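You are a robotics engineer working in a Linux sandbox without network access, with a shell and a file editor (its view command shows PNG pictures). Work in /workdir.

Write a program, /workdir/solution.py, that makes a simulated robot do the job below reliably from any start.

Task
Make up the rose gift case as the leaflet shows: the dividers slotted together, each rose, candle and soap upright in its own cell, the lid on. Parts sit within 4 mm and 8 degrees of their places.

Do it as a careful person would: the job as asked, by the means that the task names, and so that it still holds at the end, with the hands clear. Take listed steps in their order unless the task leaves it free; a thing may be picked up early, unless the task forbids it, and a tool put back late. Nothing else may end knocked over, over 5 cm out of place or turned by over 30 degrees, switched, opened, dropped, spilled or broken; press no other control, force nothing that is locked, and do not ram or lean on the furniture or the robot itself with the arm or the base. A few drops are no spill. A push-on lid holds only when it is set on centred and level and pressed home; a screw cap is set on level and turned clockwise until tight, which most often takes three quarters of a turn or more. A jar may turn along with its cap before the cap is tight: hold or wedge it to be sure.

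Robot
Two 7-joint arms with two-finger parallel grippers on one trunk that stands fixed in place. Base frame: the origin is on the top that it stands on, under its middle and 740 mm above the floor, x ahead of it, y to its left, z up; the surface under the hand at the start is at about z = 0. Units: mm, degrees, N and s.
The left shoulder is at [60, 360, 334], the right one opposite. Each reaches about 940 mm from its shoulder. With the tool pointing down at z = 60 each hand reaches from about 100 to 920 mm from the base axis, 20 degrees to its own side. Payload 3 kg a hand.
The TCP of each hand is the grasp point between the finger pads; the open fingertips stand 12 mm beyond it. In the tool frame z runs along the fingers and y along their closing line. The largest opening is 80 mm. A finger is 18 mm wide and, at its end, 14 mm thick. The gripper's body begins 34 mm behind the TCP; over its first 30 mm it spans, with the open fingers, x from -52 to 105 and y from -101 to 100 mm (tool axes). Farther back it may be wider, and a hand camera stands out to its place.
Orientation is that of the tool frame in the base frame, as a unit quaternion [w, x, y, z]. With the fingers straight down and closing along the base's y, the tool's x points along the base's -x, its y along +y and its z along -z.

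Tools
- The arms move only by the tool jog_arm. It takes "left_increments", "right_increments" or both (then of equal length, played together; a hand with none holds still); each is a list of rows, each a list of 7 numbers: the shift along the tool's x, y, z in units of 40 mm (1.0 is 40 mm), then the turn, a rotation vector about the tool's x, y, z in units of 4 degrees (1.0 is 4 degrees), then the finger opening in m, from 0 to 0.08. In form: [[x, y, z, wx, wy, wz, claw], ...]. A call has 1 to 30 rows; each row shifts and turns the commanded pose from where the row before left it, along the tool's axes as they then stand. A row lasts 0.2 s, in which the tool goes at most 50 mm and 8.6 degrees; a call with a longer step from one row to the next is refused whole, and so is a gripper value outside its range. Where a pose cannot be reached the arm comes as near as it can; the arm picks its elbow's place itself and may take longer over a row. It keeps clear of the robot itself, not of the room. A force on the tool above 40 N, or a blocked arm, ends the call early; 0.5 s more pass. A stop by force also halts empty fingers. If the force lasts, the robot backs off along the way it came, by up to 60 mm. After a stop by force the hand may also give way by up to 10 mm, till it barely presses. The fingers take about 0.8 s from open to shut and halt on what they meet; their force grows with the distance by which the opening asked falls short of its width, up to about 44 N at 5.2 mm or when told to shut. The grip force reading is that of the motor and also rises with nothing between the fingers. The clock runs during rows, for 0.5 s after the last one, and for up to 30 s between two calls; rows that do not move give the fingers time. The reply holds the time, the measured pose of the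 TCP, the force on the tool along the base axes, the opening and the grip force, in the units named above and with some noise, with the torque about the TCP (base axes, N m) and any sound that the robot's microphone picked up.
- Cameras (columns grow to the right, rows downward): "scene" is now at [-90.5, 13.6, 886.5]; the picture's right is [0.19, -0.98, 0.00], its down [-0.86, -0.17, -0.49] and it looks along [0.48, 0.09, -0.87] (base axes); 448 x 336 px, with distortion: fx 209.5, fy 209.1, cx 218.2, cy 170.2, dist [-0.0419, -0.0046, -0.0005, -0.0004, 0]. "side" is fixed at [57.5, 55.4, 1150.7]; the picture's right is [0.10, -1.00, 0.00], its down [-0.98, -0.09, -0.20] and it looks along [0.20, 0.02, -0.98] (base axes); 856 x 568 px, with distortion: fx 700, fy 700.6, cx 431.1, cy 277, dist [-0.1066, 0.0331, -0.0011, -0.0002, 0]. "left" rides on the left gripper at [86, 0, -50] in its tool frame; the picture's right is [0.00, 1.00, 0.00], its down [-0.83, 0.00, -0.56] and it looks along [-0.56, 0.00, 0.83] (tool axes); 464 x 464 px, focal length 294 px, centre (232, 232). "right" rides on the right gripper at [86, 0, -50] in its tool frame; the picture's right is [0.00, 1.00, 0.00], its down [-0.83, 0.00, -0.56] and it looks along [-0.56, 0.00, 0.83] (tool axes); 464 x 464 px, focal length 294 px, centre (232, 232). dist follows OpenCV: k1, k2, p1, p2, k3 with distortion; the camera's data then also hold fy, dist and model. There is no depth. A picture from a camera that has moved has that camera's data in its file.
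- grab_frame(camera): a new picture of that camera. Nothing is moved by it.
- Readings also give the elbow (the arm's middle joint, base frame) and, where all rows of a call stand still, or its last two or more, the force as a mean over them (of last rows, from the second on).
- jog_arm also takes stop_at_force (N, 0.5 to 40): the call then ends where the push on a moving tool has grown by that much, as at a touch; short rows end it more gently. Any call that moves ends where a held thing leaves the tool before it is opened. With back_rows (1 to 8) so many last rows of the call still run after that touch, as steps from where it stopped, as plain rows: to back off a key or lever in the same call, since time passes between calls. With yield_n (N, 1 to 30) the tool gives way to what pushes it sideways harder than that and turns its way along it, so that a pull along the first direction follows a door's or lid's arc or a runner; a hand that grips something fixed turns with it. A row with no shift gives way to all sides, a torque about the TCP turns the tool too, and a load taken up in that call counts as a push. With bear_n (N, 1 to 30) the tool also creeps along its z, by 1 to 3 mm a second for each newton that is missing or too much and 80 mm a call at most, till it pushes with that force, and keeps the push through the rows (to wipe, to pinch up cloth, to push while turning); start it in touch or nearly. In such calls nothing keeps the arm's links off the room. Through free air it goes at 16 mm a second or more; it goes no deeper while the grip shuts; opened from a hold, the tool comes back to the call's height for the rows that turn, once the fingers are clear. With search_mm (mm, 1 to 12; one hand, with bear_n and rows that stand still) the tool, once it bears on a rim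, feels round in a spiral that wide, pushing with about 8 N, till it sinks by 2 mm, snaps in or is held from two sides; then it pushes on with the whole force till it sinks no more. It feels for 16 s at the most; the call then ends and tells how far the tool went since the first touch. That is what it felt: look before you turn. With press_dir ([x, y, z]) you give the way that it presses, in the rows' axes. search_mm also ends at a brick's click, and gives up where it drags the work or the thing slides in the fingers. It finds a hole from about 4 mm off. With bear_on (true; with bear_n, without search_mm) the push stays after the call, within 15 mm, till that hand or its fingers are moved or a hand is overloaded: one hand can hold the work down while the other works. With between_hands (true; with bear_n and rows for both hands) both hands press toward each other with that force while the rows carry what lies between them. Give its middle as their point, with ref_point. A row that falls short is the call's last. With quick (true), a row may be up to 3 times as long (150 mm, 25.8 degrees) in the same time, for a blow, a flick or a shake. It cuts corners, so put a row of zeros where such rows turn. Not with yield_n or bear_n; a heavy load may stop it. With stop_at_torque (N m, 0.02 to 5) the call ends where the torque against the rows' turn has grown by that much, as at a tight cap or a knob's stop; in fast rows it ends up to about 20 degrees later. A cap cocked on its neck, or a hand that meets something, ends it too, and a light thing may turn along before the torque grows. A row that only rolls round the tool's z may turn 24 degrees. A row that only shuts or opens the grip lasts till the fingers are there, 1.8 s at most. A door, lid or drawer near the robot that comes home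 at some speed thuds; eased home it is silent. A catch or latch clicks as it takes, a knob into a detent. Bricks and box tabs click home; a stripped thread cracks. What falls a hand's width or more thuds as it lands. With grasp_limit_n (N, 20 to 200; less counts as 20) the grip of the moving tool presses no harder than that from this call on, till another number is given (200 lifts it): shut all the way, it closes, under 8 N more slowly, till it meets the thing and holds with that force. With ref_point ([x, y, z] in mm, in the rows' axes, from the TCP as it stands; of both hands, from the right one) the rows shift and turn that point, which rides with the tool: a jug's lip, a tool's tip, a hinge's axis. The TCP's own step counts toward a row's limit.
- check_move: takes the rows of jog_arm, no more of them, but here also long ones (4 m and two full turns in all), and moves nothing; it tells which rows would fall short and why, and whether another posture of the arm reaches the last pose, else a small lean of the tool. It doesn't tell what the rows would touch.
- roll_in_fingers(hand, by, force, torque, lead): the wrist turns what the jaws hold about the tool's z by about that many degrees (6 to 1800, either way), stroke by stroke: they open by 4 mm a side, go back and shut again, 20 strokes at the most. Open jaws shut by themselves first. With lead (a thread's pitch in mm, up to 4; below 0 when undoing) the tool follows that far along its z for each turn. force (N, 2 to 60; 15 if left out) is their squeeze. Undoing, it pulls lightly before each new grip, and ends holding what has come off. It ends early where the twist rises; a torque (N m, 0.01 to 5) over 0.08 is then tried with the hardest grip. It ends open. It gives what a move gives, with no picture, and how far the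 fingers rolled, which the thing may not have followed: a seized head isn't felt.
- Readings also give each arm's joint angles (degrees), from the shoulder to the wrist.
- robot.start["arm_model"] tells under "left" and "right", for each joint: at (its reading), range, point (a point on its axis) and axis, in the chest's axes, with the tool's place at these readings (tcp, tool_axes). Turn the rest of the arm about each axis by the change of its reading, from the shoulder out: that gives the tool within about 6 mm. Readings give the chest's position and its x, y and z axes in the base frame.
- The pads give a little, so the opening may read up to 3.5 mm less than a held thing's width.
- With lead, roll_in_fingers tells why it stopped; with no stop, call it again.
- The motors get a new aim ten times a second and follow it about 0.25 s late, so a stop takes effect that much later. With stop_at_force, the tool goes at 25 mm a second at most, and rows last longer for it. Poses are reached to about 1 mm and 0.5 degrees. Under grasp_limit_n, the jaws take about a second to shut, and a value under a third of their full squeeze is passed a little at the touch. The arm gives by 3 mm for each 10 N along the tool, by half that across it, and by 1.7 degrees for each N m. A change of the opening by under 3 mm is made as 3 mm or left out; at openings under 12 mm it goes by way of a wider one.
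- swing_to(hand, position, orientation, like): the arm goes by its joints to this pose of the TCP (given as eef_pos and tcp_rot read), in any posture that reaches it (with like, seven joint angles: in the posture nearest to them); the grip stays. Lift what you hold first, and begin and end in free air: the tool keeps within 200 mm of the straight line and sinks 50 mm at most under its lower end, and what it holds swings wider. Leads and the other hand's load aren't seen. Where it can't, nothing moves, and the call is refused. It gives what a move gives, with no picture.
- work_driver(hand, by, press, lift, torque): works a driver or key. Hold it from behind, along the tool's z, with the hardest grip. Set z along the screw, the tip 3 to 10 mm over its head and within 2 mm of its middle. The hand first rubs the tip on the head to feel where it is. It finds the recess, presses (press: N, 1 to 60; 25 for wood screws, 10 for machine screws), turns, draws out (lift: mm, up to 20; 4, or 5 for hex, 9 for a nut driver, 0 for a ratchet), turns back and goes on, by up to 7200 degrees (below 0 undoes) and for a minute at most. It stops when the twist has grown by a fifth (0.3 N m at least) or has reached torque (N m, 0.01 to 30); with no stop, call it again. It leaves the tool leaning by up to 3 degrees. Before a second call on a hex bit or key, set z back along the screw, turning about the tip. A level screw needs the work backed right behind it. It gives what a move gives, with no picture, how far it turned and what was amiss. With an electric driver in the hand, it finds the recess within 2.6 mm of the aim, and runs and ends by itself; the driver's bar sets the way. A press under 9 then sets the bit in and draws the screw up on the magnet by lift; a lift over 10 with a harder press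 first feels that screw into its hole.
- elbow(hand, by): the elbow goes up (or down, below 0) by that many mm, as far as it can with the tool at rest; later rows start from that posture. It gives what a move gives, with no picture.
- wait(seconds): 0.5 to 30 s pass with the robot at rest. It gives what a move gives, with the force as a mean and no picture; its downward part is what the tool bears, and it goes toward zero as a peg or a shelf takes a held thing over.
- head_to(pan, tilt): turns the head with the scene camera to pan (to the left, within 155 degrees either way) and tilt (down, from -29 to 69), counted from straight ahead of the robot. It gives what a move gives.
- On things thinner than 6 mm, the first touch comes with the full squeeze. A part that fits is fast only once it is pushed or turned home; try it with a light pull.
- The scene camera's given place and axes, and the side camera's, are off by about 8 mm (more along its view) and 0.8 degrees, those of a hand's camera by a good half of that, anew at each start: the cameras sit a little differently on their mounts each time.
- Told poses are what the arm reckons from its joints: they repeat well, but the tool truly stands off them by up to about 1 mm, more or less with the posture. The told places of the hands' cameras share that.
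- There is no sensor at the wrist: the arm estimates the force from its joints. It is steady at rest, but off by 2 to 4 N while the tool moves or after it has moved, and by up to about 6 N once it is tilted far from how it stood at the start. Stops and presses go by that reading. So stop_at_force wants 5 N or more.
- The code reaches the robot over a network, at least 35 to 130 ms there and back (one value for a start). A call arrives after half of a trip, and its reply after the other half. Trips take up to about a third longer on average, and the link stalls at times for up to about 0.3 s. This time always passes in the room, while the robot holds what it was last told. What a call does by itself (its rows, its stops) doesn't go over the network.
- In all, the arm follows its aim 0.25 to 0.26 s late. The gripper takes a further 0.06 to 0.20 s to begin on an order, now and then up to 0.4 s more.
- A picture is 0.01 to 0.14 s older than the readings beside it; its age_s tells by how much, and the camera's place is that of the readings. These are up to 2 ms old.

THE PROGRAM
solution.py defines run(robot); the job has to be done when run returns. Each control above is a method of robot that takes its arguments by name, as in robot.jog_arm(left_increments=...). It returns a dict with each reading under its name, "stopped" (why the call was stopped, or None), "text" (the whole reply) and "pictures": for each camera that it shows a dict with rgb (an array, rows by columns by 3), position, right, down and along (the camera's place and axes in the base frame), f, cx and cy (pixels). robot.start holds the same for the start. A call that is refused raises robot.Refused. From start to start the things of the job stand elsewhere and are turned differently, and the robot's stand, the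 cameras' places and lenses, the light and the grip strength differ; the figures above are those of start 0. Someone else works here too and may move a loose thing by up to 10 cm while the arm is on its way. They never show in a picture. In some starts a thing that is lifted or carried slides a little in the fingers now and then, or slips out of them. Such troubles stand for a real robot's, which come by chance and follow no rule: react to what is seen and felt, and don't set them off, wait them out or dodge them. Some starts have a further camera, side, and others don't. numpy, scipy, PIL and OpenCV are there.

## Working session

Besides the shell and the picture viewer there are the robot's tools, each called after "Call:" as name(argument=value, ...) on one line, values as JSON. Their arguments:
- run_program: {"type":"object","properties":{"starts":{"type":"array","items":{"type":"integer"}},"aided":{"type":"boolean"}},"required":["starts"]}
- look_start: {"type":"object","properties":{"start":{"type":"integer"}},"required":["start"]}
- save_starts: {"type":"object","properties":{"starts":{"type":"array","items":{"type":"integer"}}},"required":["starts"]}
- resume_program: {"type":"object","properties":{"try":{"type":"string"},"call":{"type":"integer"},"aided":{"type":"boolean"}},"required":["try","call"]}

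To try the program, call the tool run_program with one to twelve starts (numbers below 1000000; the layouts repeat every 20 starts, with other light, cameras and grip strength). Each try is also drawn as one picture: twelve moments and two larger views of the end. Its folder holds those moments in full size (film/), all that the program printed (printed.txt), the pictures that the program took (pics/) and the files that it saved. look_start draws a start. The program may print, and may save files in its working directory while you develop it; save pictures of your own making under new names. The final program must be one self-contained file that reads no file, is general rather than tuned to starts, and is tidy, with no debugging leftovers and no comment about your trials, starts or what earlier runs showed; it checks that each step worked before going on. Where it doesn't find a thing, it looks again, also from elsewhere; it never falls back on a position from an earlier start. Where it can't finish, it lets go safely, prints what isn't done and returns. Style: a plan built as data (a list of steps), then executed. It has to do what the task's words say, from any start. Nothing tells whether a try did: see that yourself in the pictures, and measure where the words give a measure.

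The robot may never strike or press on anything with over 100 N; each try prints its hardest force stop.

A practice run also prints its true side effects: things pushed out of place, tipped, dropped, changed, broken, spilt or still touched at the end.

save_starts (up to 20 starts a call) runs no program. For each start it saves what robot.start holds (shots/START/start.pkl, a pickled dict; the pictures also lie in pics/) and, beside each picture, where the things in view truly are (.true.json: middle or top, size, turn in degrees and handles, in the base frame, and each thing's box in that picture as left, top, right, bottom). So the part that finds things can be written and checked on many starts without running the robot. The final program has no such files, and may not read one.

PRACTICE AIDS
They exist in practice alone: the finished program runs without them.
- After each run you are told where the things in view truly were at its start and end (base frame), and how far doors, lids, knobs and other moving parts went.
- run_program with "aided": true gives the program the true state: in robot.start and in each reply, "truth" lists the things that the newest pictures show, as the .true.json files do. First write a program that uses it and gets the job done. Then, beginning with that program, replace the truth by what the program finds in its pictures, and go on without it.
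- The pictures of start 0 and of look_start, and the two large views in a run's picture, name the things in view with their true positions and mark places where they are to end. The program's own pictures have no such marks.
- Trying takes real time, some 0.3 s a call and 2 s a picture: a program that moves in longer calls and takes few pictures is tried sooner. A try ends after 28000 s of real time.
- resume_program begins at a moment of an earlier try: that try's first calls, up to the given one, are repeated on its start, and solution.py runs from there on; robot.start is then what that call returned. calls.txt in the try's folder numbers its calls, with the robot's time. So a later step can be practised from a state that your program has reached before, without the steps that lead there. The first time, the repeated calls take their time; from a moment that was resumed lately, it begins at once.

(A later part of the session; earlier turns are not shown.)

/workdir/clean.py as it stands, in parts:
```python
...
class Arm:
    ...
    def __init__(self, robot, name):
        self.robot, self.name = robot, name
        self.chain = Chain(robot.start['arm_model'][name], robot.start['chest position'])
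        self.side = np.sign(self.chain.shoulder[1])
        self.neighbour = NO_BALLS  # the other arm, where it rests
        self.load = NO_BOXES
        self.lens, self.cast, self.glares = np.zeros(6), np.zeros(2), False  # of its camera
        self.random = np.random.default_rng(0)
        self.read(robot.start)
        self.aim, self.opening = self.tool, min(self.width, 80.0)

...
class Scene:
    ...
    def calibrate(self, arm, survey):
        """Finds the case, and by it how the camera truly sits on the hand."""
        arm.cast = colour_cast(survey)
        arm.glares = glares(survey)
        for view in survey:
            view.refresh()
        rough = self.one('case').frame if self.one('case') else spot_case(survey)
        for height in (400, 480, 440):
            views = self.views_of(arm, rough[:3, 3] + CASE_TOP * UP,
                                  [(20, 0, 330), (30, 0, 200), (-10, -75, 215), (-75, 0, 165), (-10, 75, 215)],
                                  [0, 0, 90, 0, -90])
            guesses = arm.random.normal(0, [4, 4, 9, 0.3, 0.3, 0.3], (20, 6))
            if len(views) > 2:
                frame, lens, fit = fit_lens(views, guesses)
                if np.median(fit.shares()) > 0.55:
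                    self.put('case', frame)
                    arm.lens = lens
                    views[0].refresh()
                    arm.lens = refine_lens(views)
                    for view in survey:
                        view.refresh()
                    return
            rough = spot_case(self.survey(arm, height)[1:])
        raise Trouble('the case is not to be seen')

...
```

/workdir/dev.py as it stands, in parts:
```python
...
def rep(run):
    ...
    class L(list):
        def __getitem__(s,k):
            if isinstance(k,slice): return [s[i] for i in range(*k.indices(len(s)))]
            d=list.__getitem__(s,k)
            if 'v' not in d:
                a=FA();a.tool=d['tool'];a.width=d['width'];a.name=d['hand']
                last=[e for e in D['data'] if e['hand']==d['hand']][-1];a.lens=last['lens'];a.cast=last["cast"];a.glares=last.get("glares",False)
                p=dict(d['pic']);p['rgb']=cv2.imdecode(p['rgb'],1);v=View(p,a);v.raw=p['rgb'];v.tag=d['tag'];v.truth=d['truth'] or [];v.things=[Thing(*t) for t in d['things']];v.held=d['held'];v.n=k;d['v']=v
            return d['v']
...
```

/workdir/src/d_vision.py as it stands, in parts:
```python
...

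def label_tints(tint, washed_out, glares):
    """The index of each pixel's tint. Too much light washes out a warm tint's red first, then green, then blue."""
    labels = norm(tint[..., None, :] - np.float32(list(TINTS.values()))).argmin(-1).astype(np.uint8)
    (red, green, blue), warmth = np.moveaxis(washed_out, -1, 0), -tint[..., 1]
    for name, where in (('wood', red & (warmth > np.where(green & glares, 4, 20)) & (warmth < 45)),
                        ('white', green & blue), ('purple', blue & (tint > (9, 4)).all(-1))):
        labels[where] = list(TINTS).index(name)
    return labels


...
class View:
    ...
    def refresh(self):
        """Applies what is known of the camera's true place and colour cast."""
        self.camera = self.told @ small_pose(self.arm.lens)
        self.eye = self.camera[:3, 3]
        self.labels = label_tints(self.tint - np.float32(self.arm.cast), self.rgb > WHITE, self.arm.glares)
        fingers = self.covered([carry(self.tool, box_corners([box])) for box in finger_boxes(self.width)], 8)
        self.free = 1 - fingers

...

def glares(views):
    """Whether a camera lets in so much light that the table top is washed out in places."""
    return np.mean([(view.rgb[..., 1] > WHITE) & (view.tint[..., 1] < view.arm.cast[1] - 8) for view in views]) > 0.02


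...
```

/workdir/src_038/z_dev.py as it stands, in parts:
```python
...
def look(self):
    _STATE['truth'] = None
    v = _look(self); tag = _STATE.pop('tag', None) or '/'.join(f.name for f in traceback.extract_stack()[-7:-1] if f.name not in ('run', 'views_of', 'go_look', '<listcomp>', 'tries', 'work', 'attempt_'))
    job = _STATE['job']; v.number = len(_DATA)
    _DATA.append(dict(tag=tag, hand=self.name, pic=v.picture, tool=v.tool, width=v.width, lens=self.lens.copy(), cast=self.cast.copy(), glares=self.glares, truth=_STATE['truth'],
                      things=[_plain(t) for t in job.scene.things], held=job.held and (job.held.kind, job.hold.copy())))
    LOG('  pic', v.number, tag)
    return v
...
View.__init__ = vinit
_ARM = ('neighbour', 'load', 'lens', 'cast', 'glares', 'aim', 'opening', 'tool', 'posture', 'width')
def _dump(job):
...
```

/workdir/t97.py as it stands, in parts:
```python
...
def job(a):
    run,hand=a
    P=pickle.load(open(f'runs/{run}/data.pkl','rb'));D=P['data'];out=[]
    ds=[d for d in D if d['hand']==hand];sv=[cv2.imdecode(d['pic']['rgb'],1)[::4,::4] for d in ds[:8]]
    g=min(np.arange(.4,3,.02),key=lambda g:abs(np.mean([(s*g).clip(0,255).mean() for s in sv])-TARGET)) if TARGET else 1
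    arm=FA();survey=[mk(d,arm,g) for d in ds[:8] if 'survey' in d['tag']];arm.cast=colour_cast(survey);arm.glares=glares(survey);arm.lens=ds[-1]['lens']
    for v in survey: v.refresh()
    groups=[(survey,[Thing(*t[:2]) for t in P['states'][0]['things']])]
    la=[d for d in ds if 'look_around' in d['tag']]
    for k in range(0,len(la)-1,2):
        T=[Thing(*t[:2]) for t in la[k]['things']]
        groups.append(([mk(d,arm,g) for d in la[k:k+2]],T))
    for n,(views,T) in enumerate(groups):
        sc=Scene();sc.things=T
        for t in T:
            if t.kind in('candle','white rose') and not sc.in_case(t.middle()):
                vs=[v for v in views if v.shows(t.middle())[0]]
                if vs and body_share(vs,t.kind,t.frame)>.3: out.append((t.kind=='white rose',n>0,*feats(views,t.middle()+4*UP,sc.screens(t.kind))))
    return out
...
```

```bash
cd /workdir && grep -n "fell short" -B12 -A14 runs/038_start93/log.txt | cut -c1-230; echo; grep -n "lid is off" -B16 runs/038_start67/log.txt | grep -v "swing" | cut -c1-200
```

```text
1034-  ## 968 swing l 1321.8 [391.6 488.1 346.5] [ 34 -53 -36 155 -57  79  55] 0 F [0.2 1.4 1.5] w 43.6  
1035-  ## 969 swing l 1324.2 [378.7 389.1 227.2] [ 58 -68 -67 160 -58  77  46] 0 F [-1.2 -0.2  1.2] w 43.6  
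1036-  ## 970 swing l 1325.4 [378.1 389.8 137.2] [ 62 -58 -84 163 -70  61  48] 0 F [-1.1 -0.2  0.3] w 43.6  
1037-  pic 137 attempt/take
1038-lid [-0.1 -0.2  0.5  0.   0.3  0. ] [0.7 0.9 0.7] [368 368 251]
1039-  ## 975 jog_a l 1327.6 [378.9 389.9 134.4] [ 62 -58 -85 163 -71  60  48] 1 F [-1.5  0.2  1. ] w 43.6  
1040-  ## 976 jog_a l 1330.9 [378.6 387.9  78. ] [ 70 -63 -99 161 -85  61  54] 12 F [-1.8  0.7  1.1] w 43.6  
1041-  ## 977 jog_a l 1331.6 [377.5 387.7  78. ] [ 70 -63 -99 161 -85  60  54] 1 F [-2.1  0.1  0.9] w 43.6  
1042-  ## 978 jog_a l 1333.0 [377.6 387.7  78. ] [ 70 -63 -99 161 -85  60  54] 2 F [-2.1 -0.3  1.1] w 21.6  
1043-gripped 21.6
1044-  ## 979 jog_a l 1334.0 [377.1 387.6  90.5] [ 68 -65 -96 162 -84  64  53] 2 F [-1.5  0.3 -2.8] w 21.6  
1045-  ## 980 jog_a l 1334.7 [377.3 387.6  90.4] [ 68 -65 -96 161 -84  63  53] 4 F [-1.4  0.3 -2.7] w 21.6  
1046:TROUBLE the left arm fell short by 49 mm and 0 degrees 
1047-  ## 981 jog_a l 1335.5 [377.3 387.6  90.4] [ 68 -65 -96 162 -84  63  53] 4 F [-1.3  0.3 -2.6] w 21.6  
1048-===== lid
1049-  state 19 call 981 
1050-  ## 983 jog_a l 1338.7 [414.4 399.7 131.4] [ 69 -62 -88 157 -77  65  96] 7 F [-1.6  1.  -1.9] w 21.6  
1051-put down at [415.1 400.   71.8] 179.91
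1052-  pic 138 put down
1053-  ## 986 jog_a l 1341.5 [414.7 399.9  87.2] [ 74 -61 -98 156 -85  60  99] 5 F [-0.8  0.5 -1.1] w 21.6  
1054-  ## 987 jog_a l 1343.4 [415.3 400.2  78.5] [  76  -61 -100  155  -86   60  100] 20 F [-2.3  1.3  1.4] w 21.6 stopped in row 7 (left hand): the force on the tool changed by as much as was asked; the commanded pose now lies on
1055-  ## 988 jog_a l 1344.8 [415.3 400.3  78.4] [  76  -61 -100  155  -86   60  100] 2 F [-1.4  1.3  1.7] w 51.6  
1056-  ## 989 jog_a l 1346.4 [414.6 399.9 138.6] [ 68 -61 -87 157 -75  65  96] 5 F [-2.3  0.3 -0.4] w 51.6  
1057-  ## 990 swing l 1348.0 [449.4 348.7 229.1] [ 65 -37 -61 153 -51  58  66] 0 F [-1.6  0.7  0.3] w 51.6  
1058-  ## 991 swing l 1349.4 [435.8 212.8 245.1] [ 64 -19 -38 148 -31  57  40] 0 F [-1.   1.7  1.4] w 51.6  
1059-  ## 992 swing l 1350.9 [341.3  68.2 165.2] [ 71   1 -22 143 -11  53  14] 0 F [-0.9  1.3  2. ] w 51.6  
1060-  ## 993 swing l 1352.3 [245.4  12.2  95.3] [ 65  13  -3 140   1  51   0] 0 F [0.1 1.9 1.9] w 51.6  

785-  ## 749 jog_a r 994.4 [386.3 -11.1 125.9] [ 59  10 -11 142   5  28  81] 1 F [-0.5 -0.8 -1.3] w 21.6  
786-  ## 750 jog_a r 995.2 [386.4 -11.1 125.8] [ 59  10 -11 142   5  28  81] 1 F [-0.6 -0.7 -1.2] w 21.6  
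787-  ## 751 jog_a r 996.0 [386.3 -11.1 125.9] [ 59  10 -12 142   4  29  82] 1 F [ 0.6 -1.3  0.1] w 21.6  
788-  ## 752 jog_a r 1000.1 [388.  -10.3  82.8] [ 58  17 -10 141   7  23  80] 16 F [ 0.9 -1.4 -0.6] w 21.6 stopped in row 16 (right hand): the force on the tool changed by as much as was asked; the co
789-lowered [ 1.4  0.7 -1.1]
790-  ## 753 jog_a r 1001.3 [386.9 -11.2  82.9] [ 58  17 -10 141   7  23  80] 2 F [ 1.5 -0.6  0.1] w 43.7  
791-  ## 754 jog_a r 1002.9 [386.9 -10.4 143.1] [ 59   8 -11 142   3  31  83] 5 F [ 0.  -1.1  2.1] w 43.7  
794-  pic 107 attempt/check/inspect/pair_over
795-  ## 760 jog_a r 1009.6 [461.7   3.  210.6] [ 36  23   2 103  11  82 -17] 6 F [ 0.1 -1.   1.9] w 43.7  
796-  pic 108 attempt/check/inspect/pair_over
797-case [ 1.7 -0.3 -0.3 -0.   0.   0.1] 0.87
798-case [ 1.6  0.4 -0.4  0.  -0.   0. ] 0.85
799-lid on [-1.2 -0.1 -1.3] [-0.5 -1.2  0.1] [0.5 0.5] 0.45
800-offset 5.09
801:TROUBLE the lid is off its place 
--
927-  ## 872 jog_a r 1152.0 [385.9 -10.9 125.2] [ 15  12  31 142 -13  29  49] 2 F [-0.3  0.4 -1.6] w 21.4  
928-  ## 873 jog_a r 1152.9 [386.9 -11.3 125.6] [ 15  12  31 142 -12  29  50] 1 F [-0.4  0.8 -2.2] w 21.4  
929-  ## 874 jog_a r 1153.7 [388.1 -11.4 124.9] [ 14  12  31 142 -12  29  49] 1 F [ 0.9 -0.7 -1.6] w 21.4  
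930-  ## 875 jog_a r 1154.5 [386.  -11.3 125.1] [ 15  12  31 142 -13  29  50] 1 F [-1.   0.7 -1.3] w 21.4  
931-  ## 876 jog_a r 1158.7 [387.9 -11.6  81.4] [ 16  19  28 140 -22  24  56] 16 F [ 4.1  0.1 -1.6] w 21.4 stopped in row 16 (right hand): the force on the tool changed by as much as was asked; the co
932-lowered [ 0.6 -0.4 -1.6]
933-  ## 877 jog_a r 1159.9 [387.2 -11.3  81.4] [ 16  19  28 140 -22  24  56] 2 F [ 1.1 -0.4  2. ] w 44.4  
934-  ## 878 jog_a r 1161.5 [386.7 -11.8 141. ] [ 11   9  34 142 -10  31  48] 5 F [-0.4 -1.3  1.4] w 44.4  
935-  ## 880 jog_a r 1163.8 [389.8  59.1 213.6] [ 23  24  37 107 -25  82  28] 7 F [1.2 0.1 1.1] w 44.4  
936-  pic 124 attempt/check/inspect/pair_over
937-  ## 884 jog_a r 1167.3 [461.4   2.  210.3] [  4  28  39 104  -3  81  -6] 6 F [0.4 0.  1.5] w 44.4  
938-  pic 125 attempt/check/inspect/pair_over
939-case [ 0.9  0.  -0.1 -0.  -0.   0.1] 0.87
940-case [ 0.6  0.5 -0.5 -0.  -0.   0. ] 0.85
941-lid on [-0.8 -0.8 -1.5] [ 0.6 -1.6  0.2] [0.4 0.6] 0.45
942-offset 5.99
943:TROUBLE the lid is off its place 
```

```bash
cd /workdir && sed -i 's/def glares(views)/def is_glaring(views)/; s/= glares(survey)/= is_glaring(survey)/; s/arm\.glares/arm.glaring/g; s/self\.glares/self.glaring/g; s/washed_out, glares)/washed_out, glaring)/; s/green & glares/green \& glaring/' src/b_motion.py src/d_vision.py src/e_scene.py src/z_dev.py && sed -i "s/'glares'/'glaring'/; s/glares=self/glaring=self/" src/z_dev.py && sed -i 's/=glares(/=is_glaring(/g; s/\.glares/.glaring/g; s/"glares"/"glaring"/' dev.py t92.py t93.py t95.py t97.py && grep -n "glar" src/*.py | grep -v z_dev | cut -c1-190; sh build.sh; cp clean.py solution.py; python3 lint.py; awk 'length>120{print FILENAME": "FNR": "length}' solution.py; grep -n -E "LOG|SNAP|open\(|pickle|traceback"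 solution.py; sed -n 1,32p solution.py; rm -rf src_038; cp -r src src_039; cp clean.py clean_039.py; diff clean_034.py clean.py | head -170
```

```text
src/b_motion.py:79:        self.lens, self.cast, self.glaring = np.zeros(6), np.zeros(2), False  # of its camera
src/d_vision.py:24:def label_tints(tint, washed_out, glaring):
src/d_vision.py:28:    for name, where in (('wood', red & (warmth > np.where(green & glaring, 4, 20)) & (warmth < 45)),
src/d_vision.py:65:        self.labels = label_tints(self.tint - np.float32(self.arm.cast), self.rgb > WHITE, self.arm.glaring)
src/d_vision.py:117:def is_glaring(views):
src/d_vision.py:252:    """Where the case about is, by its bright rim; where the table glares, also by its want of colour."""
src/d_vision.py:255:    gray, _ = chart.lay(views, lambda view: view.mask('white', 'slate') * view.arm.glaring, CASE_TOP)
src/d_vision.py:625:    return 'white rose' if np.median(creases) + 0.2 * foot > (0.008 if views[0].arm.glaring else 0.02) else 'candle'
src/e_scene.py:130:        arm.glaring = is_glaring(survey)
once: ['__str__']
attrs never read: {'gray'}
unused in lid_holds {'thing'}
unused in ways {'arm'}
2559 lines
"""Makes up the rose gift case with two arms, seeing through the cameras on their hands.

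Lengths are in mm. Angles are in degrees unless a name or a comment says otherwise.
A pose is a 4 x 4 matrix in the base frame.
"""
from contextlib import suppress
from copy import copy
from dataclasses import dataclass, replace
from itertools import permutations, product, repeat

import cv2
import numpy as np
from scipy.spatial import cKDTree
from scipy.spatial.transform import Rotation

UP = np.array([0.0, 0.0, 1.0])
CAMERA = np.array([86.0, 0.0, -50.0])  # in the tool's frame


class Trouble(Exception):
    """A step did not work out; it may be tried again after a new look."""


# ---------------------------------------------------------------- geometry

def turn(axis, degrees):
    """Rotation matrices about a coordinate axis (0, 1 or 2), for one angle or an array of them."""
    angle = np.radians(degrees)
    i, j = (axis + 1) % 3, (axis + 2) % 3
    rot = np.zeros(np.shape(angle) + (3, 3))
    rot[..., axis, axis] = 1
    rot[..., i, i] = rot[..., j, j] = np.cos(angle)
352c352
<         self.lens, self.cast = np.zeros(6), np.zeros(2)
---
>         self.lens, self.cast, self.glaring = np.zeros(6), np.zeros(2), False  # of its camera
768c768
< BLACK = 6  # what is darker than this has no tint to speak of
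---
> BLACK, WHITE = 6, 250  # beyond these a picture shows neither tints nor edges
779a780,789
> def label_tints(tint, washed_out, glaring):
>     """The index of each pixel's tint. Too much light washes out a warm tint's red first, then green, then blue."""
>     labels = norm(tint[..., None, :] - np.float32(list(TINTS.values()))).argmin(-1).astype(np.uint8)
>     (red, green, blue), warmth = np.moveaxis(washed_out, -1, 0), -tint[..., 1]
>     for name, where in (('wood', red & (warmth > np.where(green & glaring, 4, 20)) & (warmth < 45)),
>                         ('white', green & blue), ('purple', blue & (tint > (9, 4)).all(-1))):
>         labels[where] = list(TINTS).index(name)
>     return labels
> 
> 
811,814c821
<         gaps = norm(self.tint[..., None, :] - np.float32(self.arm.cast + np.array(list(TINTS.values()))))
<         self.labels = gaps.argmin(-1).astype(np.uint8)
<         washed_out = (self.blue > 250) & (self.tint - self.arm.cast > (9, 4)).all(-1)
<         self.labels[washed_out] = list(TINTS).index('purple')
---
>         self.labels = label_tints(self.tint - np.float32(self.arm.cast), self.rgb > WHITE, self.arm.glaring)
857,860c864,868
<     """How far a camera shifts the tints, judged by the table top."""
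<     tints, cast = np.vstack([view.tint[::4, ::4].reshape(-1, 2) for view in views]), np.zeros(2)
<     for _ in range(6):
<         offsets = np.vstack([tints - TINTS['wood'], tints - TINTS['mat']])
---
>     """How far a camera shifts the tints, judged by the table top and the mats."""
>     tints = np.vstack([view.tint[view.rgb.max(-1) < WHITE][::16] for view in views])
>     offsets = np.array([tints - TINTS[name] for name in ('wood', 'mat')])
>     cast = max(product(range(-12, 13, 2), repeat=2), key=lambda guess: (norm(offsets - guess) < 4).mean(1).prod())
>     for _ in range(4):
864a873,877
> def is_glaring(views):
>     """Whether a camera lets in so much light that the table top is washed out in places."""
>     return np.mean([(view.rgb[..., 1] > WHITE) & (view.tint[..., 1] < view.arm.cast[1] - 8) for view in views]) > 0.02
> 
> 
942a956
>     shown &= np.minimum(profile(-2.0), profile(2.0))[:, len(offsets) // 2] < WHITE
994c1008
<     """Where the case about is, by its white rim."""
---
>     """Where the case about is, by its bright rim; where the table glares, also by its want of colour."""
996a1011
>     gray, _ = chart.lay(views, lambda view: view.mask('white', 'slate') * view.arm.glaring, CASE_TOP)
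1000,1001c1015,1018
<         return 3 * chart.mean_over(blue, rim @ rot.T) - chart.mean_over(blue, np.vstack([inside, outside, outside])
<                                                                          @ rot.T) * 3
---
>         def contrast(layer, more, less):
>             return chart.mean_over(layer, np.vstack(more) @ rot.T) - chart.mean_over(layer, np.vstack(less) @ rot.T)
> 
>         return 3 * contrast(blue, [rim], [inside, outside, outside]) + 2 * contrast(gray, [inside, rim], [outside])
1038,1039c1055,1056
< def fit_lens(views, guess):
<     """The case's frame and the error of the camera's mounting, fitted together from a guess of that error; or None."""
---
> def fit_lens(views, guesses):
>     """The case's frame and the error of the camera's mounting, fitted together from some guesses of that error."""
1043,1049c1060,1069
<     for each in views:
<         each.camera = each.told @ small_pose(guess)
<     for frame in both_ways(spot_case(views[:2])):
<         fit = fit_marks(views, 'blue', CASE_MARKS, seen, [20, 20, 10, 6, 6, 10, 1, 1, 1], (14, 10, 7, 5, 3, 2, 2))
<         if fit.shares().min() > 0.8:
<             return frame @ level_change(fit.values), guess + fit.values[3:]
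<     return None
---
>     results = []
>     for guess in guesses:
>         for each in views:
>             each.camera = each.told @ small_pose(guess)
>         for frame in both_ways(spot_case(views[:2])):
>             fit = fit_marks(views, 'blue', CASE_MARKS, seen, [20, 20, 10, 6, 6, 10, 1, 1, 1], (14, 10, 7, 5, 3, 2, 2))
>             results.append((frame @ level_change(fit.values), guess + fit.values[3:], fit))
>             if fit.shares().min() > 0.9:
>                 return results[-1]
>     return best_fit(results)
1078c1098
<     chart = Chart(4.0, high=(760.0, 800.0))
---
>     chart = Chart(4.0, high=(660.0, 800.0))
1353c1373
<     return 'white rose' if np.median(creases) + 0.2 * foot > 0.02 else 'candle'
---
>     return 'white rose' if np.median(creases) + 0.2 * foot > (0.008 if views[0].arm.glaring else 0.02) else 'candle'
1647c1667,1670
<         rough = spot_case(survey)
---
>         arm.glaring = is_glaring(survey)
>         for view in survey:
>             view.refresh()
>         rough = self.one('case').frame if self.one('case') else spot_case(survey)
1652,1659c1675,1685
<             guesses = arm.random.normal(0, [4, 4, 9, 0.3, 0.3, 0.3], (20 * (len(views) > 2), 6))
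<             for frame, arm.lens in filter(None, (fit_lens(views, guess) for guess in guesses)):
<                 self.put('case', frame)
<                 views[0].refresh()
<                 arm.lens = refine_lens(views)
<                 for view in survey:
<                     view.refresh()
<                 return
---
>             guesses = arm.random.normal(0, [4, 4, 9, 0.3, 0.3, 0.3], (20, 6))
>             if len(views) > 2:
>                 frame, lens, fit = fit_lens(views, guesses)
>                 if np.median(fit.shares()) > 0.55:
>                     self.put('case', frame)
>                     arm.lens = lens
>                     views[0].refresh()
>                     arm.lens = refine_lens(views)
>                     for view in survey:
>                         view.refresh()
>                     return
2091c2117
<         for arm in self.arms[::-1]:
---
>         for arm in (self.other(self.arm), self.arm):
```

Call:
run_program(starts=[100,101,102,103,104,105,106,107,108,109,110,111])

```text
start 100: the program ran to its end; ended at 1053 s after 881 calls; force stops 0; side effects: none; picture: runs/039_start100/film.png
truly, at the start (base frame, mm): gift case middle [346.0, 92.0, 16.0], turned 98.0 degrees; long divider middle [228.0, 427.0, 21.0], turned -93.0 degrees; short divider middle [209.0, -179.0, 21.0], turned -96.0 degrees; long divider middle [268.0, 424.0, 21.0], turned -93.0 degrees; short divider middle [248.0, -184.0, 21.0], turned -96.0 degrees; votive candle middle [316.0, -112.0, 28.0], turned -96.0 degrees; votive candle middle [308.0, -190.0, 28.0], turned -96.0 degrees; rose bloom middle [285.0, -278.0, 29.0], turned -172.0 degrees; rose bloom middle [384.0, -99.0, 29.0], turned 162.0 degrees;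 rose bloom middle [410.0, -184.0, 29.0], turned 94.0 degrees; rose bloom middle [385.0, -310.0, 29.0], turned 15.0 degrees; round soap middle [457.0, -111.0, 27.0], turned -83.0 degrees; round soap middle [478.0, -176.0, 27.0], turned -25.0 degrees; rose bloom middle [510.0, -307.0, 18.0], turned 123.0 degrees; clear case lid middle [443.0, 492.0, 47.0], turned -118.0 degrees; gift case leaflet middle [635.0, 114.0, 133.0], turned -92.0 degrees
truly, at the end (base frame, mm): gift case middle [346.0, 92.0, 16.0], turned 98.0 degrees; long divider middle [374.0, 96.0, 18.0], turned 98.0 degrees; short divider middle [351.0, 62.0, 18.0], turned 8.0 degrees; long divider middle [319.0, 88.0, 18.0], turned -82.0 degrees; short divider middle [342.0, 122.0, 18.0], turned -172.0 degrees; votive candle middle [354.0, 31.0, 25.0], turned -94.0 degrees; votive candle middle [338.0, 151.0, 25.0], turned -156.0 degrees; rose bloom middle [300.0, 23.0, 26.0], turned -177.0 degrees; rose bloom middle [408.0, 39.0, 26.0], turned 166.0 degrees; rose bloom middle [283.0, 143.0, 26.0], turned 119.0 degrees; rose bloom middle [392.0, 159.0, 26.0], turned 36.0 degrees; round soap middle [401.0, 99.0, 24.0], turned -73.0 degrees; round soap middle [292.0, 85.0, 24.0], turned 46.0 degrees; rose bloom middle [348.0, 93.0, 26.0], turned -167.0 degrees; clear case lid middle [346.0, 92.0, 52.0], turned 98.0 degrees
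candle at (-1, 0): the left arm stopped in row 4 (left hand): the held thing left the tool; the commanded pose is now the measured one
The gift case is made up.

start 101: the program ran to its end; ended at 1539 s after 1164 calls; force stops 0; side effects: none; picture: runs/039_start101/film.png
truly, at the start (base frame, mm): gift case middle [378.0, 69.0, 16.0], turned -89.0 degrees; long divider middle [216.0, 367.0, 21.0], turned -78.0 degrees; short divider middle [227.0, -233.0, 21.0], turned -90.0 degrees; long divider middle [256.0, 375.0, 21.0], turned -78.0 degrees; short divider middle [267.0, -232.0, 21.0], turned -90.0 degrees; votive candle middle [327.0, -154.0, 28.0], turned -90.0 degrees; votive candle middle [327.0, -232.0, 28.0], turned -90.0 degrees; rose bloom middle [322.0, -293.0, 29.0], turned 83.0 degrees; rose bloom middle [538.0, -321.0, 18.0], turned 89.0 degrees; rose bloom middle [478.0, -211.0, 29.0], turned -105.0 degrees; rose bloom middle [281.0, -71.0, 18.0], turned 1.0 degrees; round soap middle [469.0, -100.0, 24.0], turned 111.0 degrees; round soap middle [401.0, -288.0, 27.0], turned -1.0 degrees; rose bloom middle [436.0, -385.0, 18.0], turned 178.0 degrees; clear case lid middle [405.0, 388.0, 48.0], turned -76.0 degrees; gift case leaflet middle [633.0, 10.0, 133.0], turned -89.0 degrees
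truly, at the end (base frame, mm): gift case middle [378.0, 69.0, 16.0], turned -89.0 degrees; long divider middle [406.0, 70.0, 18.0], turned -90.0 degrees; short divider middle [379.0, 38.0, 18.0], turned 1.0 degrees; long divider middle [351.0, 69.0, 18.0], turned -90.0 degrees; short divider middle [378.0, 99.0, 18.0], turned -179.0 degrees; votive candle middle [379.0, 8.0, 25.0], turned -77.0 degrees; votive candle middle [378.0, 130.0, 25.0], turned -77.0 degrees; rose bloom middle [432.0, 130.0, 26.0], turned 110.0 degrees; rose bloom middle [324.0, 7.0, 26.0], turned -123.0 degrees; rose bloom middle [322.0, 130.0, 26.0], turned -27.0 degrees; rose bloom middle [433.0, 9.0, 26.0], turned -177.0 degrees; round soap middle [432.0, 69.0, 24.0], turned -173.0 degrees; round soap middle [323.0, 68.0, 24.0], turned 18.0 degrees; rose bloom middle [378.0, 68.0, 26.0], turned 172.0 degrees; clear case lid middle [379.0, 70.0, 52.0], turned 91.0 degrees
long divider at (0, -0.5): the right arm fell short by 6 mm and 0 degrees
long divider at (0, -0.5): the long divider is not where it was
long divider at (0, -0.5): the long divider is not where it was
long divider at (0, -0.5): the long divider is not where it was
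soap at (0, 1): the soap is not where it was
soap at (0, 1): the left arm stopped in row 6 (left hand): the held thing left the tool; the commanded pose is now the measured one
The gift case is made up.

start 102: the program ran to its end; ended at 1031 s after 769 calls; force stops 0; side effects: none; picture: runs/039_start102/film.png
truly, at the start (base frame, mm): gift case middle [382.0, -26.0, 16.0], turned -170.0 degrees; long divider middle [207.0, 269.0, 21.0], turned -84.0 degrees; short divider middle [230.0, -330.0, 21.0], turned -90.0 degrees; long divider middle [246.0, 274.0, 21.0], turned -84.0 degrees; short divider middle [270.0, -330.0, 21.0], turned -90.0 degrees; votive candle middle [319.0, -194.0, 24.0], turned -40.0 degrees; votive candle middle [339.0, -316.0, 28.0], turned -77.0 degrees; rose bloom middle [278.0, -479.0, 18.0], turned -180.0 degrees; rose bloom middle [403.0, -252.0, 29.0], turned -90.0 degrees; rose bloom middle [403.0, -330.0, 29.0], turned -90.0 degrees; rose bloom middle [403.0, -408.0, 29.0], turned -90.0 degrees; round soap middle [485.0, -262.0, 27.0], turned -136.0 degrees; round soap middle [476.0, -330.0, 27.0], turned -90.0 degrees; rose bloom middle [492.0, -406.0, 29.0], turned 134.0 degrees; clear case lid middle [366.0, 339.0, 48.0], turned -79.0 degrees; gift case leaflet middle [627.0, -5.0, 133.0], turned -91.0 degrees
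truly, at the end (base frame, mm): gift case middle [382.0, -26.0, 16.0], turned -170.0 degrees; long divider middle [387.0, -52.0, 18.0], turned -170.0 degrees; short divider middle [352.0, -30.0, 18.0], turned -80.0 degrees; long divider middle [377.0, 2.0, 18.0], turned -170.0 degrees; short divider middle [412.0, -20.0, 18.0], turned -80.0 degrees; votive candle middle [321.0, -37.0, 25.0], turned -94.0 degrees; votive candle middle [442.0, -15.0, 25.0], turned -50.0 degrees; rose bloom middle [331.0, -88.0, 26.0], turned 73.0 degrees; rose bloom middle [432.0, 38.0, 26.0], turned -58.0 degrees; rose bloom middle [452.0, -69.0, 26.0], turned -61.0 degrees; rose bloom middle [312.0, 17.0, 26.0], turned 37.0 degrees; round soap middle [391.0, -81.0, 24.0], turned -99.0 degrees; round soap middle [371.0, 27.0, 24.0], turned 7.0 degrees; rose bloom middle [381.0, -27.0, 26.0], turned -156.0 degrees; clear case lid middle [383.0, -25.0, 52.0], turned -170.0 degrees
The gift case is made up.

start 103: the program ran to its end; ended at 938 s after 751 calls; force stops 0; side effects: none; picture: runs/039_start103/film.png
truly, at the start (base frame, mm): gift case middle [309.0, -58.0, 16.0], turned -61.0 degrees; long divider middle [205.0, 216.0, 21.0], turned -79.0 degrees; short divider middle [220.0, -395.0, 21.0], turned -89.0 degrees; long divider middle [244.0, 223.0, 21.0], turned -79.0 degrees; short divider middle [260.0, -394.0, 21.0], turned -89.0 degrees; votive candle middle [296.0, -312.0, 28.0], turned -75.0 degrees; votive candle middle [320.0, -393.0, 28.0], turned -89.0 degrees; rose bloom middle [306.0, -500.0, 29.0], turned 78.0 degrees; rose bloom middle [392.0, -314.0, 29.0], turned -89.0 degrees; rose bloom middle [393.0, -392.0, 29.0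], turned -89.0 degrees; rose bloom middle [394.0, -470.0, 29.0], turned -89.0 degrees; round soap middle [458.0, -333.0, 27.0], turned -11.0 degrees; round soap middle [466.0, -391.0, 27.0], turned -89.0 degrees; rose bloom middle [467.0, -469.0, 29.0], turned -89.0 degrees; clear case lid middle [372.0, 263.0, 48.0], turned -89.0 degrees; gift case leaflet middle [620.0, -75.0, 133.0], turned -90.0 degrees
truly, at the end (base frame, mm): gift case middle [307.0, -59.0, 16.0], turned -61.0 degrees; long divider middle [283.0, -72.0, 18.0], turned -61.0 degrees; short divider middle [321.0, -86.0, 18.0], turned 29.0 degrees; long divider middle [331.0, -45.0, 18.0], turned 119.0 degrees; short divider middle [293.0, -32.0, 18.0], turned 29.0 degrees; votive candle middle [278.0, -5.0, 25.0], turned 15.0 degrees; votive candle middle [337.0, -112.0, 25.0], turned -117.0 degrees; rose bloom middle [386.0, -85.0, 26.0], turned 30.0 degrees; rose bloom middle [229.0, -32.0, 26.0], turned -129.0 degrees; rose bloom middle [326.0, 20.0, 26.0], turned -132.0 degrees; rose bloom middle [288.0, -138.0, 26.0], turned -42.0 degrees; round soap middle [259.0, -87.0, 24.0], turned -53.0 degrees; round soap middle [356.0, -33.0, 24.0], turned -66.0 degrees; rose bloom middle [308.0, -60.0, 26.0], turned -94.0 degrees; clear case lid middle [308.0, -58.0, 52.0], turned -61.0 degrees
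The gift case is made up.

start 104: the program ran to its end; ended at 1159 s after 868 calls; force stops 0; side effects: none; picture: runs/039_start104/film.png
truly, at the start (base frame, mm): gift case middle [352.0, -18.0, 16.0], turned 163.0 degrees; long divider middle [206.0, 342.0, 21.0], turned -99.0 degrees; short divider middle [224.0, -329.0, 21.0], turned -87.0 degrees; long divider middle [246.0, 336.0, 21.0], turned -99.0 degrees; short divider middle [264.0, -327.0, 21.0], turned -87.0 degrees; votive candle middle [291.0, -193.0, 25.0], turned -172.0 degrees; votive candle middle [371.0, -258.0, 28.0], turned -83.0 degrees; rose bloom middle [310.0, -356.0, 29.0], turned 31.0 degrees; rose bloom middle [354.0, -204.0, 29.0], turned 3.0 degrees; rose bloom middle [302.0, -269.0, 29.0], turned -10.0 degrees; rose bloom middle [382.0, -395.0, 29.0], turned -87.0 degrees; round soap middle [453.0, -246.0, 27.0], turned -170.0 degrees; round soap middle [524.0, -410.0, 23.0], turned 20.0 degrees; rose bloom middle [450.0, -422.0, 29.0], turned -120.0 degrees; clear case lid middle [384.0, 315.0, 48.0], turned -99.0 degrees; gift case leaflet middle [623.0, -38.0, 133.0], turned -90.0 degrees
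truly, at the end (base frame, mm): gift case middle [352.0, -19.0, 16.0], turned 163.0 degrees; long divider middle [361.0, 8.0, 18.0], turned 163.0 degrees; short divider middle [381.0, -28.0, 18.0], turned -107.0 degrees; long divider middle [344.0, -45.0, 18.0], turned -17.0 degrees; short divider middle [323.0, -10.0, 18.0], turned -107.0 degrees; votive candle middle [409.0, -38.0, 25.0], turned -172.0 degrees; votive candle middle [293.0, -1.0, 25.0], turned -37.0 degrees; rose bloom middle [277.0, -52.0, 26.0], turned 92.0 degrees; rose bloom middle [426.0, 16.0, 26.0], turned 4.0 degrees; rose bloom middle [310.0, 51.0, 26.0], turned 6.0 degrees; rose bloom middle [393.0, -89.0, 26.0], turned -71.0 degrees; round soap middle [335.0, -72.0, 24.0], turned -146.0 degrees; round soap middle [367.0, 33.0, 24.0], turned 58.0 degrees; rose bloom middle [351.0, -18.0, 26.0], turned -80.0 degrees; clear case lid middle [351.0, -18.0, 52.0], turned 163.0 degrees
The gift case is made up.

start 105: the program ran to its end; ended at 1114 s after 834 calls; force stops 0; side effects: none; picture: runs/039_start105/film.png
truly, at the start (base frame, mm): gift case middle [356.0, -122.0, 16.0], turned 144.0 degrees; long divider middle [207.0, 239.0, 21.0], turned -97.0 degrees; short divider middle [230.0, -430.0, 21.0], turned -90.0 degrees; long divider middle [246.0, 234.0, 21.0], turned -97.0 degrees; short divider middle [270.0, -430.0, 21.0], turned -90.0 degrees; votive candle middle [330.0, -352.0, 28.0], turned -90.0 degrees; votive candle middle [333.0, -417.0, 28.0], turned 11.0 degrees; rose bloom middle [393.0, -534.0, 29.0], turned -40.0 degrees; rose bloom middle [403.0, -352.0, 29.0], turned -90.0 degrees; rose bloom middle [421.0, -408.0, 29.0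], turned 89.0 degrees; rose bloom middle [480.0, -590.0, 18.0], turned -176.0 degrees; round soap middle [486.0, -365.0, 27.0], turned 88.0 degrees; round soap middle [476.0, -430.0, 27.0], turned -90.0 degrees; rose bloom middle [482.0, -489.0, 29.0], turned 18.0 degrees; clear case lid middle [387.0, 258.0, 48.0], turned 163.0 degrees; gift case leaflet middle [629.0, -166.0, 133.0], turned -91.0 degrees
truly, at the end (base frame, mm): gift case middle [356.0, -122.0, 16.0], turned 144.0 degrees; long divider middle [372.0, -100.0, 18.0], turned -36.0 degrees; short divider middle [380.0, -140.0, 18.0], turned 54.0 degrees; long divider middle [339.0, -144.0, 18.0], turned -36.0 degrees; short divider middle [331.0, -104.0, 18.0], turned -126.0 degrees; votive candle middle [307.0, -88.0, 25.0], turned -93.0 degrees; votive candle middle [406.0, -158.0, 25.0], turned 8.0 degrees; rose bloom middle [338.0, -41.0, 26.0], turned -3.0 degrees; rose bloom middle [275.0, -131.0, 26.0], turned -107.0 degrees; rose bloom middle [371.0, -201.0, 26.0], turned 171.0 degrees; rose bloom middle [437.0, -113.0, 26.0], turned 137.0 degrees; round soap middle [388.0, -76.0, 24.0], turned 109.0 degrees; round soap middle [324.0, -166.0, 24.0], turned -65.0 degrees; rose bloom middle [355.0, -121.0, 26.0], turned -165.0 degrees; clear case lid middle [356.0, -122.0, 52.0], turned 144.0 degrees
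soap at (0, 1): the soap is not where it was
The gift case is made up.

start 106: the program ran to its end; ended at 1057 s after 808 calls; force stops 0; side effects: none; picture: runs/039_start106/film.png
truly, at the start (base frame, mm): gift case middle [313.0, 50.0, 16.0], turned -4.0 degrees; long divider middle [213.0, 325.0, 21.0], turned -83.0 degrees; short divider middle [227.0, -225.0, 21.0], turned -91.0 degrees; long divider middle [253.0, 330.0, 21.0], turned -83.0 degrees; short divider middle [267.0, -225.0, 21.0], turned -91.0 degrees; votive candle middle [328.0, -148.0, 28.0], turned -91.0 degrees; votive candle middle [305.0, -226.0, 28.0], turned 162.0 degrees; rose bloom middle [343.0, -321.0, 29.0], turned 88.0 degrees; rose bloom middle [401.0, -148.0, 29.0], turned -91.0 degrees; rose bloom middle [426.0, -243.0, 29.0], turned -156.0 degrees; rose bloom middle [399.0, -304.0, 29.0], turned -91.0 degrees; round soap middle [472.0, -108.0, 27.0], turned -44.0 degrees; round soap middle [502.0, -247.0, 27.0], turned -10.0 degrees; rose bloom middle [477.0, -340.0, 29.0], turned 46.0 degrees; clear case lid middle [419.0, 441.0, 46.0], turned 78.0 degrees; gift case leaflet middle [627.0, 14.0, 133.0], turned -90.0 degrees
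truly, at the end (base frame, mm): gift case middle [313.0, 50.0, 16.0], turned -4.0 degrees; long divider middle [315.0, 78.0, 18.0], turned -5.0 degrees; short divider middle [283.0, 53.0, 18.0], turned -94.0 degrees; long divider middle [311.0, 23.0, 18.0], turned -5.0 degrees; short divider middle [344.0, 47.0, 18.0], turned -94.0 degrees; votive candle middle [374.0, 46.0, 25.0], turned -12.0 degrees; votive candle middle [250.0, 53.0, 25.0], turned 79.0 degrees; rose bloom middle [378.0, 100.0, 26.0], turned 109.0 degrees; rose bloom middle [249.0, 0.0, 26.0], turned -98.0 degrees; rose bloom middle [256.0, 109.0, 26.0], turned -148.0 degrees; rose bloom middle [370.0, -9.0, 26.0], turned -17.0 degrees; round soap middle [317.0, 104.0, 24.0], turned -37.0 degrees; round soap middle [310.0, -4.0, 24.0], turned 13.0 degrees; rose bloom middle [313.0, 50.0, 26.0], turned 69.0 degrees; clear case lid middle [312.0, 49.0, 52.0], turned -4.0 degrees
candle at (-1, 0): the candle does not go in
candle at (-1, 0): the left arm stopped in row 15 (left hand): the held thing left the tool; the commanded pose is now the measured one
lid: the lid does not go in
The gift case is made up.

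start 107: the program ran to its end; ended at 958 s after 715 calls; force stops 0; side effects: none; picture: runs/039_start107/film.png
truly, at the start (base frame, mm): gift case middle [389.0, -7.0, 16.0], turned 6.0 degrees; long divider middle [207.0, 243.0, 21.0], turned -87.0 degrees; short divider middle [223.0, -278.0, 21.0], turned -91.0 degrees; long divider middle [247.0, 245.0, 21.0], turned -87.0 degrees; short divider middle [263.0, -279.0, 21.0], turned -91.0 degrees; votive candle middle [317.0, -170.0, 28.0], turned 113.0 degrees; votive candle middle [311.0, -259.0, 28.0], turned -115.0 degrees; rose bloom middle [310.0, -346.0, 29.0], turned 145.0 degrees; rose bloom middle [398.0, -204.0, 29.0], turned -91.0 degrees; rose bloom middle [394.0, -268.0, 29.0], turned 23.0 degrees; rose bloom middle [383.0, -399.0, 29.0], turned 3.0 degrees; round soap middle [484.0, -176.0, 27.0], turned 142.0 degrees; round soap middle [469.0, -284.0, 27.0], turned -91.0 degrees; rose bloom middle [466.0, -346.0, 29.0], turned -29.0 degrees; clear case lid middle [387.0, 253.0, 48.0], turned -87.0 degrees; gift case leaflet middle [624.0, 6.0, 133.0], turned -90.0 degrees
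truly, at the end (base frame, mm): gift case middle [389.0, -7.0, 16.0], turned 6.0 degrees; long divider middle [392.0, -34.0, 18.0], turned -174.0 degrees; short divider middle [359.0, -10.0, 18.0], turned 96.0 degrees; long divider middle [386.0, 21.0, 18.0], turned -174.0 degrees; short divider middle [420.0, -4.0, 18.0], turned -84.0 degrees; votive candle middle [328.0, -14.0, 25.0], turned 167.0 degrees; votive candle middle [449.0, 1.0, 25.0], turned -92.0 degrees; rose bloom middle [324.0, 41.0, 26.0], turned 88.0 degrees; rose bloom middle [444.0, 55.0, 26.0], turned -67.0 degrees; rose bloom middle [455.0, -54.0, 26.0], turned 47.0 degrees; rose bloom middle [334.0, -69.0, 26.0], turned -54.0 degrees; round soap middle [384.0, 48.0, 24.0], turned 175.0 degrees; round soap middle [395.0, -61.0, 24.0], turned 2.0 degrees; rose bloom middle [389.0, -7.0, 26.0], turned 79.0 degrees; clear case lid middle [389.0, -6.0, 52.0], turned -174.0 degrees
The gift case is made up.

start 108: the program ran to its end; ended at 1129 s after 877 calls; force stops 0; side effects: none; picture: runs/039_start108/film.png
truly, at the start (base frame, mm): gift case middle [370.0, -70.0, 16.0], turned 1.0 degrees; long divider middle [221.0, 192.0, 21.0], turned -77.0 degrees; short divider middle [209.0, -330.0, 21.0], turned -91.0 degrees; long divider middle [260.0, 201.0, 21.0], turned -77.0 degrees; short divider middle [249.0, -330.0, 21.0], turned -91.0 degrees; votive candle middle [315.0, -186.0, 24.0], turned -23.0 degrees; votive candle middle [309.0, -331.0, 28.0], turned -91.0 degrees; rose bloom middle [291.0, -448.0, 29.0], turned 31.0 degrees; rose bloom middle [399.0, -187.0, 22.0], turned 67.0 degrees; rose bloom middle [386.0, -313.0, 29.0], turned -177.0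 degrees; rose bloom middle [380.0, -434.0, 29.0], turned -135.0 degrees; round soap middle [456.0, -254.0, 27.0], turned -91.0 degrees; round soap middle [455.0, -332.0, 27.0], turned -91.0 degrees; rose bloom middle [484.0, -421.0, 29.0], turned 100.0 degrees; clear case lid middle [445.0, 310.0, 46.0], turned 101.0 degrees; gift case leaflet middle [637.0, -50.0, 133.0], turned -90.0 degrees
truly, at the end (base frame, mm): gift case middle [371.0, -69.0, 16.0], turned 1.0 degrees; long divider middle [371.0, -41.0, 18.0], turned -179.0 degrees; short divider middle [341.0, -70.0, 18.0], turned -89.0 degrees; long divider middle [372.0, -96.0, 18.0], turned -179.0 degrees; short divider middle [401.0, -68.0, 18.0], turned -89.0 degrees; votive candle middle [310.0, -70.0, 25.0], turned -119.0 degrees; votive candle middle [432.0, -69.0, 25.0], turned -56.0 degrees; rose bloom middle [309.0, -16.0, 26.0], turned -32.0 degrees; rose bloom middle [313.0, -125.0, 26.0], turned 42.0 degrees; rose bloom middle [430.0, -13.0, 26.0], turned -157.0 degrees; rose bloom middle [431.0, -123.0, 26.0], turned -17.0 degrees; round soap middle [370.0, -14.0, 24.0], turned -71.0 degrees; round soap middle [373.0, -125.0, 24.0], turned -72.0 degrees; rose bloom middle [372.0, -68.0, 26.0], turned 143.0 degrees; clear case lid middle [372.0, -69.0, 52.0], turned 1.0 degrees
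The gift case is made up.

start 109: the program ran to its end; ended at 1238 s after 923 calls; force stops 0; side effects: none; picture: runs/039_start109/film.png
truly, at the start (base frame, mm): gift case middle [312.0, 38.0, 16.0], turned 82.0 degrees; long divider middle [184.0, 298.0, 21.0], turned -88.0 degrees; short divider middle [180.0, -280.0, 21.0], turned -90.0 degrees; long divider middle [224.0, 299.0, 21.0], turned -88.0 degrees; short divider middle [220.0, -280.0, 21.0], turned -90.0 degrees; votive candle middle [231.0, -145.0, 24.0], turned -150.0 degrees; votive candle middle [260.0, -261.0, 28.0], turned -95.0 degrees; rose bloom middle [282.0, -391.0, 29.0], turned 11.0 degrees; rose bloom middle [347.0, -218.0, 29.0], turned 151.0 degrees; rose bloom middle [342.0, -325.0, 29.0], turned -149.0 degrees; rose bloom middle [397.0, -398.0, 29.0], turned -113.0 degrees; round soap middle [438.0, -144.0, 23.0], turned 134.0 degrees; round soap middle [449.0, -300.0, 27.0], turned 2.0 degrees; rose bloom middle [499.0, -418.0, 18.0], turned -113.0 degrees; clear case lid middle [386.0, 393.0, 46.0], turned -5.0 degrees; gift case leaflet middle [586.0, -4.0, 133.0], turned -90.0 degrees
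truly, at the end (base frame, mm): gift case middle [312.0, 38.0, 16.0], turned 82.0 degrees; long divider middle [340.0, 34.0, 18.0], turned -98.0 degrees; short divider middle [309.0, 7.0, 18.0], turned 172.0 degrees; long divider middle [285.0, 41.0, 18.0], turned -98.0 degrees; short divider middle [317.0, 68.0, 18.0], turned 172.0 degrees; votive candle middle [305.0, -22.0, 25.0], turned -115.0 degrees; votive candle middle [319.0, 98.0, 25.0], turned -94.0 degrees; rose bloom middle [251.0, -14.0, 26.0], turned 21.0 degrees; rose bloom middle [267.0, 105.0, 26.0], turned -26.0 degrees; rose bloom middle [375.0, 90.0, 26.0], turned -145.0 degrees; rose bloom middle [358.0, -29.0, 26.0], turned -79.0 degrees; round soap middle [257.0, 45.0, 24.0], turned 143.0 degrees; round soap middle [366.0, 29.0, 24.0], turned 101.0 degrees; rose bloom middle [310.0, 36.0, 26.0], turned -55.0 degrees; clear case lid middle [311.0, 38.0, 52.0], turned -98.0 degrees
candle at (1, 0): the left arm stopped in row 7 (left hand): the held thing left the tool; the commanded pose is now the measured one
soap at (0, 1): the soap is not where it was
white rose at (0, 0): the right arm stopped in row 4 (right hand): the held thing left the tool; the commanded pose is now the measured one
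The gift case is made up.

start 110: the program ran to its end; ended at 1074 s after 837 calls; force stops 0; side effects: none; picture: runs/039_start110/film.png
truly, at the start (base frame, mm): gift case middle [317.0, 53.0, 16.0], turned 90.0 degrees; long divider middle [233.0, 319.0, 21.0], turned -90.0 degrees; short divider middle [219.0, -229.0, 21.0], turned -89.0 degrees; long divider middle [273.0, 318.0, 21.0], turned -90.0 degrees; short divider middle [259.0, -229.0, 21.0], turned -89.0 degrees; votive candle middle [293.0, -71.0, 19.0], turned 179.0 degrees; votive candle middle [280.0, -362.0, 25.0], turned 10.0 degrees; rose bloom middle [313.0, -286.0, 29.0], turned 13.0 degrees; rose bloom middle [391.0, -150.0, 29.0], turned -89.0 degrees; rose bloom middle [392.0, -228.0, 29.0], turned -89.0 degrees; rose bloom middle [479.0, -316.0, 29.0], turned 87.0 degrees; round soap middle [464.0, -111.0, 27.0], turned 177.0 degrees; round soap middle [465.0, -206.0, 27.0], turned -125.0 degrees; rose bloom middle [309.0, -215.0, 29.0], turned 100.0 degrees; clear case lid middle [413.0, 318.0, 48.0], turned -90.0 degrees; gift case leaflet middle [640.0, 76.0, 133.0], turned -91.0 degrees
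truly, at the end (base frame, mm): gift case middle [317.0, 53.0, 16.0], turned 90.0 degrees; long divider middle [344.0, 53.0, 18.0], turned -90.0 degrees; short divider middle [316.0, 23.0, 18.0], turned 0.0 degrees; long divider middle [289.0, 54.0, 18.0], turned 90.0 degrees; short divider middle [316.0, 84.0, 18.0], turned 180.0 degrees; votive candle middle [316.0, -8.0, 25.0], turned 75.0 degrees; votive candle middle [317.0, 115.0, 25.0], turned -98.0 degrees; rose bloom middle [370.0, -7.0, 26.0], turned 40.0 degrees; rose bloom middle [372.0, 113.0, 26.0], turned -87.0 degrees; rose bloom middle [260.0, -6.0, 26.0], turned -77.0 degrees; rose bloom middle [261.0, 113.0, 26.0], turned 134.0 degrees; round soap middle [262.0, 53.0, 24.0], turned -151.0 degrees; round soap middle [373.0, 53.0, 24.0], turned -108.0 degrees; rose bloom middle [316.0, 53.0, 26.0], turned 112.0 degrees; clear case lid middle [316.0, 53.0, 52.0], turned -90.0 degrees
The gift case is made up.

start 111: the program ran to its end; ended at 1201 s after 886 calls; force stops 0; side effects: none; picture: runs/039_start111/film.png
truly, at the start (base frame, mm): gift case middle [348.0, 11.0, 16.0], turned 114.0 degrees; long divider middle [199.0, 340.0, 21.0], turned -103.0 degrees; short divider middle [213.0, -287.0, 21.0], turned -89.0 degrees; long divider middle [239.0, 331.0, 21.0], turned -103.0 degrees; short divider middle [253.0, -287.0, 21.0], turned -89.0 degrees; votive candle middle [297.0, -185.0, 28.0], turned 128.0 degrees; votive candle middle [316.0, -303.0, 28.0], turned -14.0 degrees; rose bloom middle [325.0, -399.0, 29.0], turned 157.0 degrees; rose bloom middle [378.0, -180.0, 29.0], turned 89.0 degrees; rose bloom middle [409.0, -263.0, 29.0], turned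 9.0 degrees; rose bloom middle [387.0, -363.0, 29.0], turned -89.0 degrees; round soap middle [458.0, -207.0, 27.0], turned -89.0 degrees; round soap middle [502.0, -282.0, 25.0], turned -108.0 degrees; rose bloom middle [460.0, -363.0, 29.0], turned -89.0 degrees; clear case lid middle [394.0, 379.0, 48.0], turned 91.0 degrees; gift case leaflet middle [621.0, 10.0, 133.0], turned -87.0 degrees
truly, at the end (base frame, mm): gift case middle [348.0, 11.0, 16.0], turned 114.0 degrees; long divider middle [373.0, 23.0, 18.0], turned 114.0 degrees; short divider middle [360.0, -17.0, 18.0], turned -157.0 degrees; long divider middle [323.0, 0.0, 18.0], turned 114.0 degrees; short divider middle [336.0, 39.0, 18.0], turned 24.0 degrees; votive candle middle [371.0, -45.0, 25.0], turned 79.0 degrees; votive candle middle [322.0, 66.0, 25.0], turned -47.0 degrees; rose bloom middle [321.0, -68.0, 26.0], turned 169.0 degrees; rose bloom middle [421.0, -22.0, 26.0], turned 41.0 degrees; rose bloom middle [273.0, 45.0, 26.0], turned -38.0 degrees; rose bloom middle [373.0, 89.0, 26.0], turned -137.0 degrees; round soap middle [297.0, -12.0, 24.0], turned -51.0 degrees; round soap middle [399.0, 33.0, 24.0], turned -35.0 degrees; rose bloom middle [348.0, 10.0, 26.0], turned -18.0 degrees; clear case lid middle [347.0, 11.0, 52.0], turned -66.0 degrees
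soap at (0, 1): the case does not stay in sight
The gift case is made up.
```

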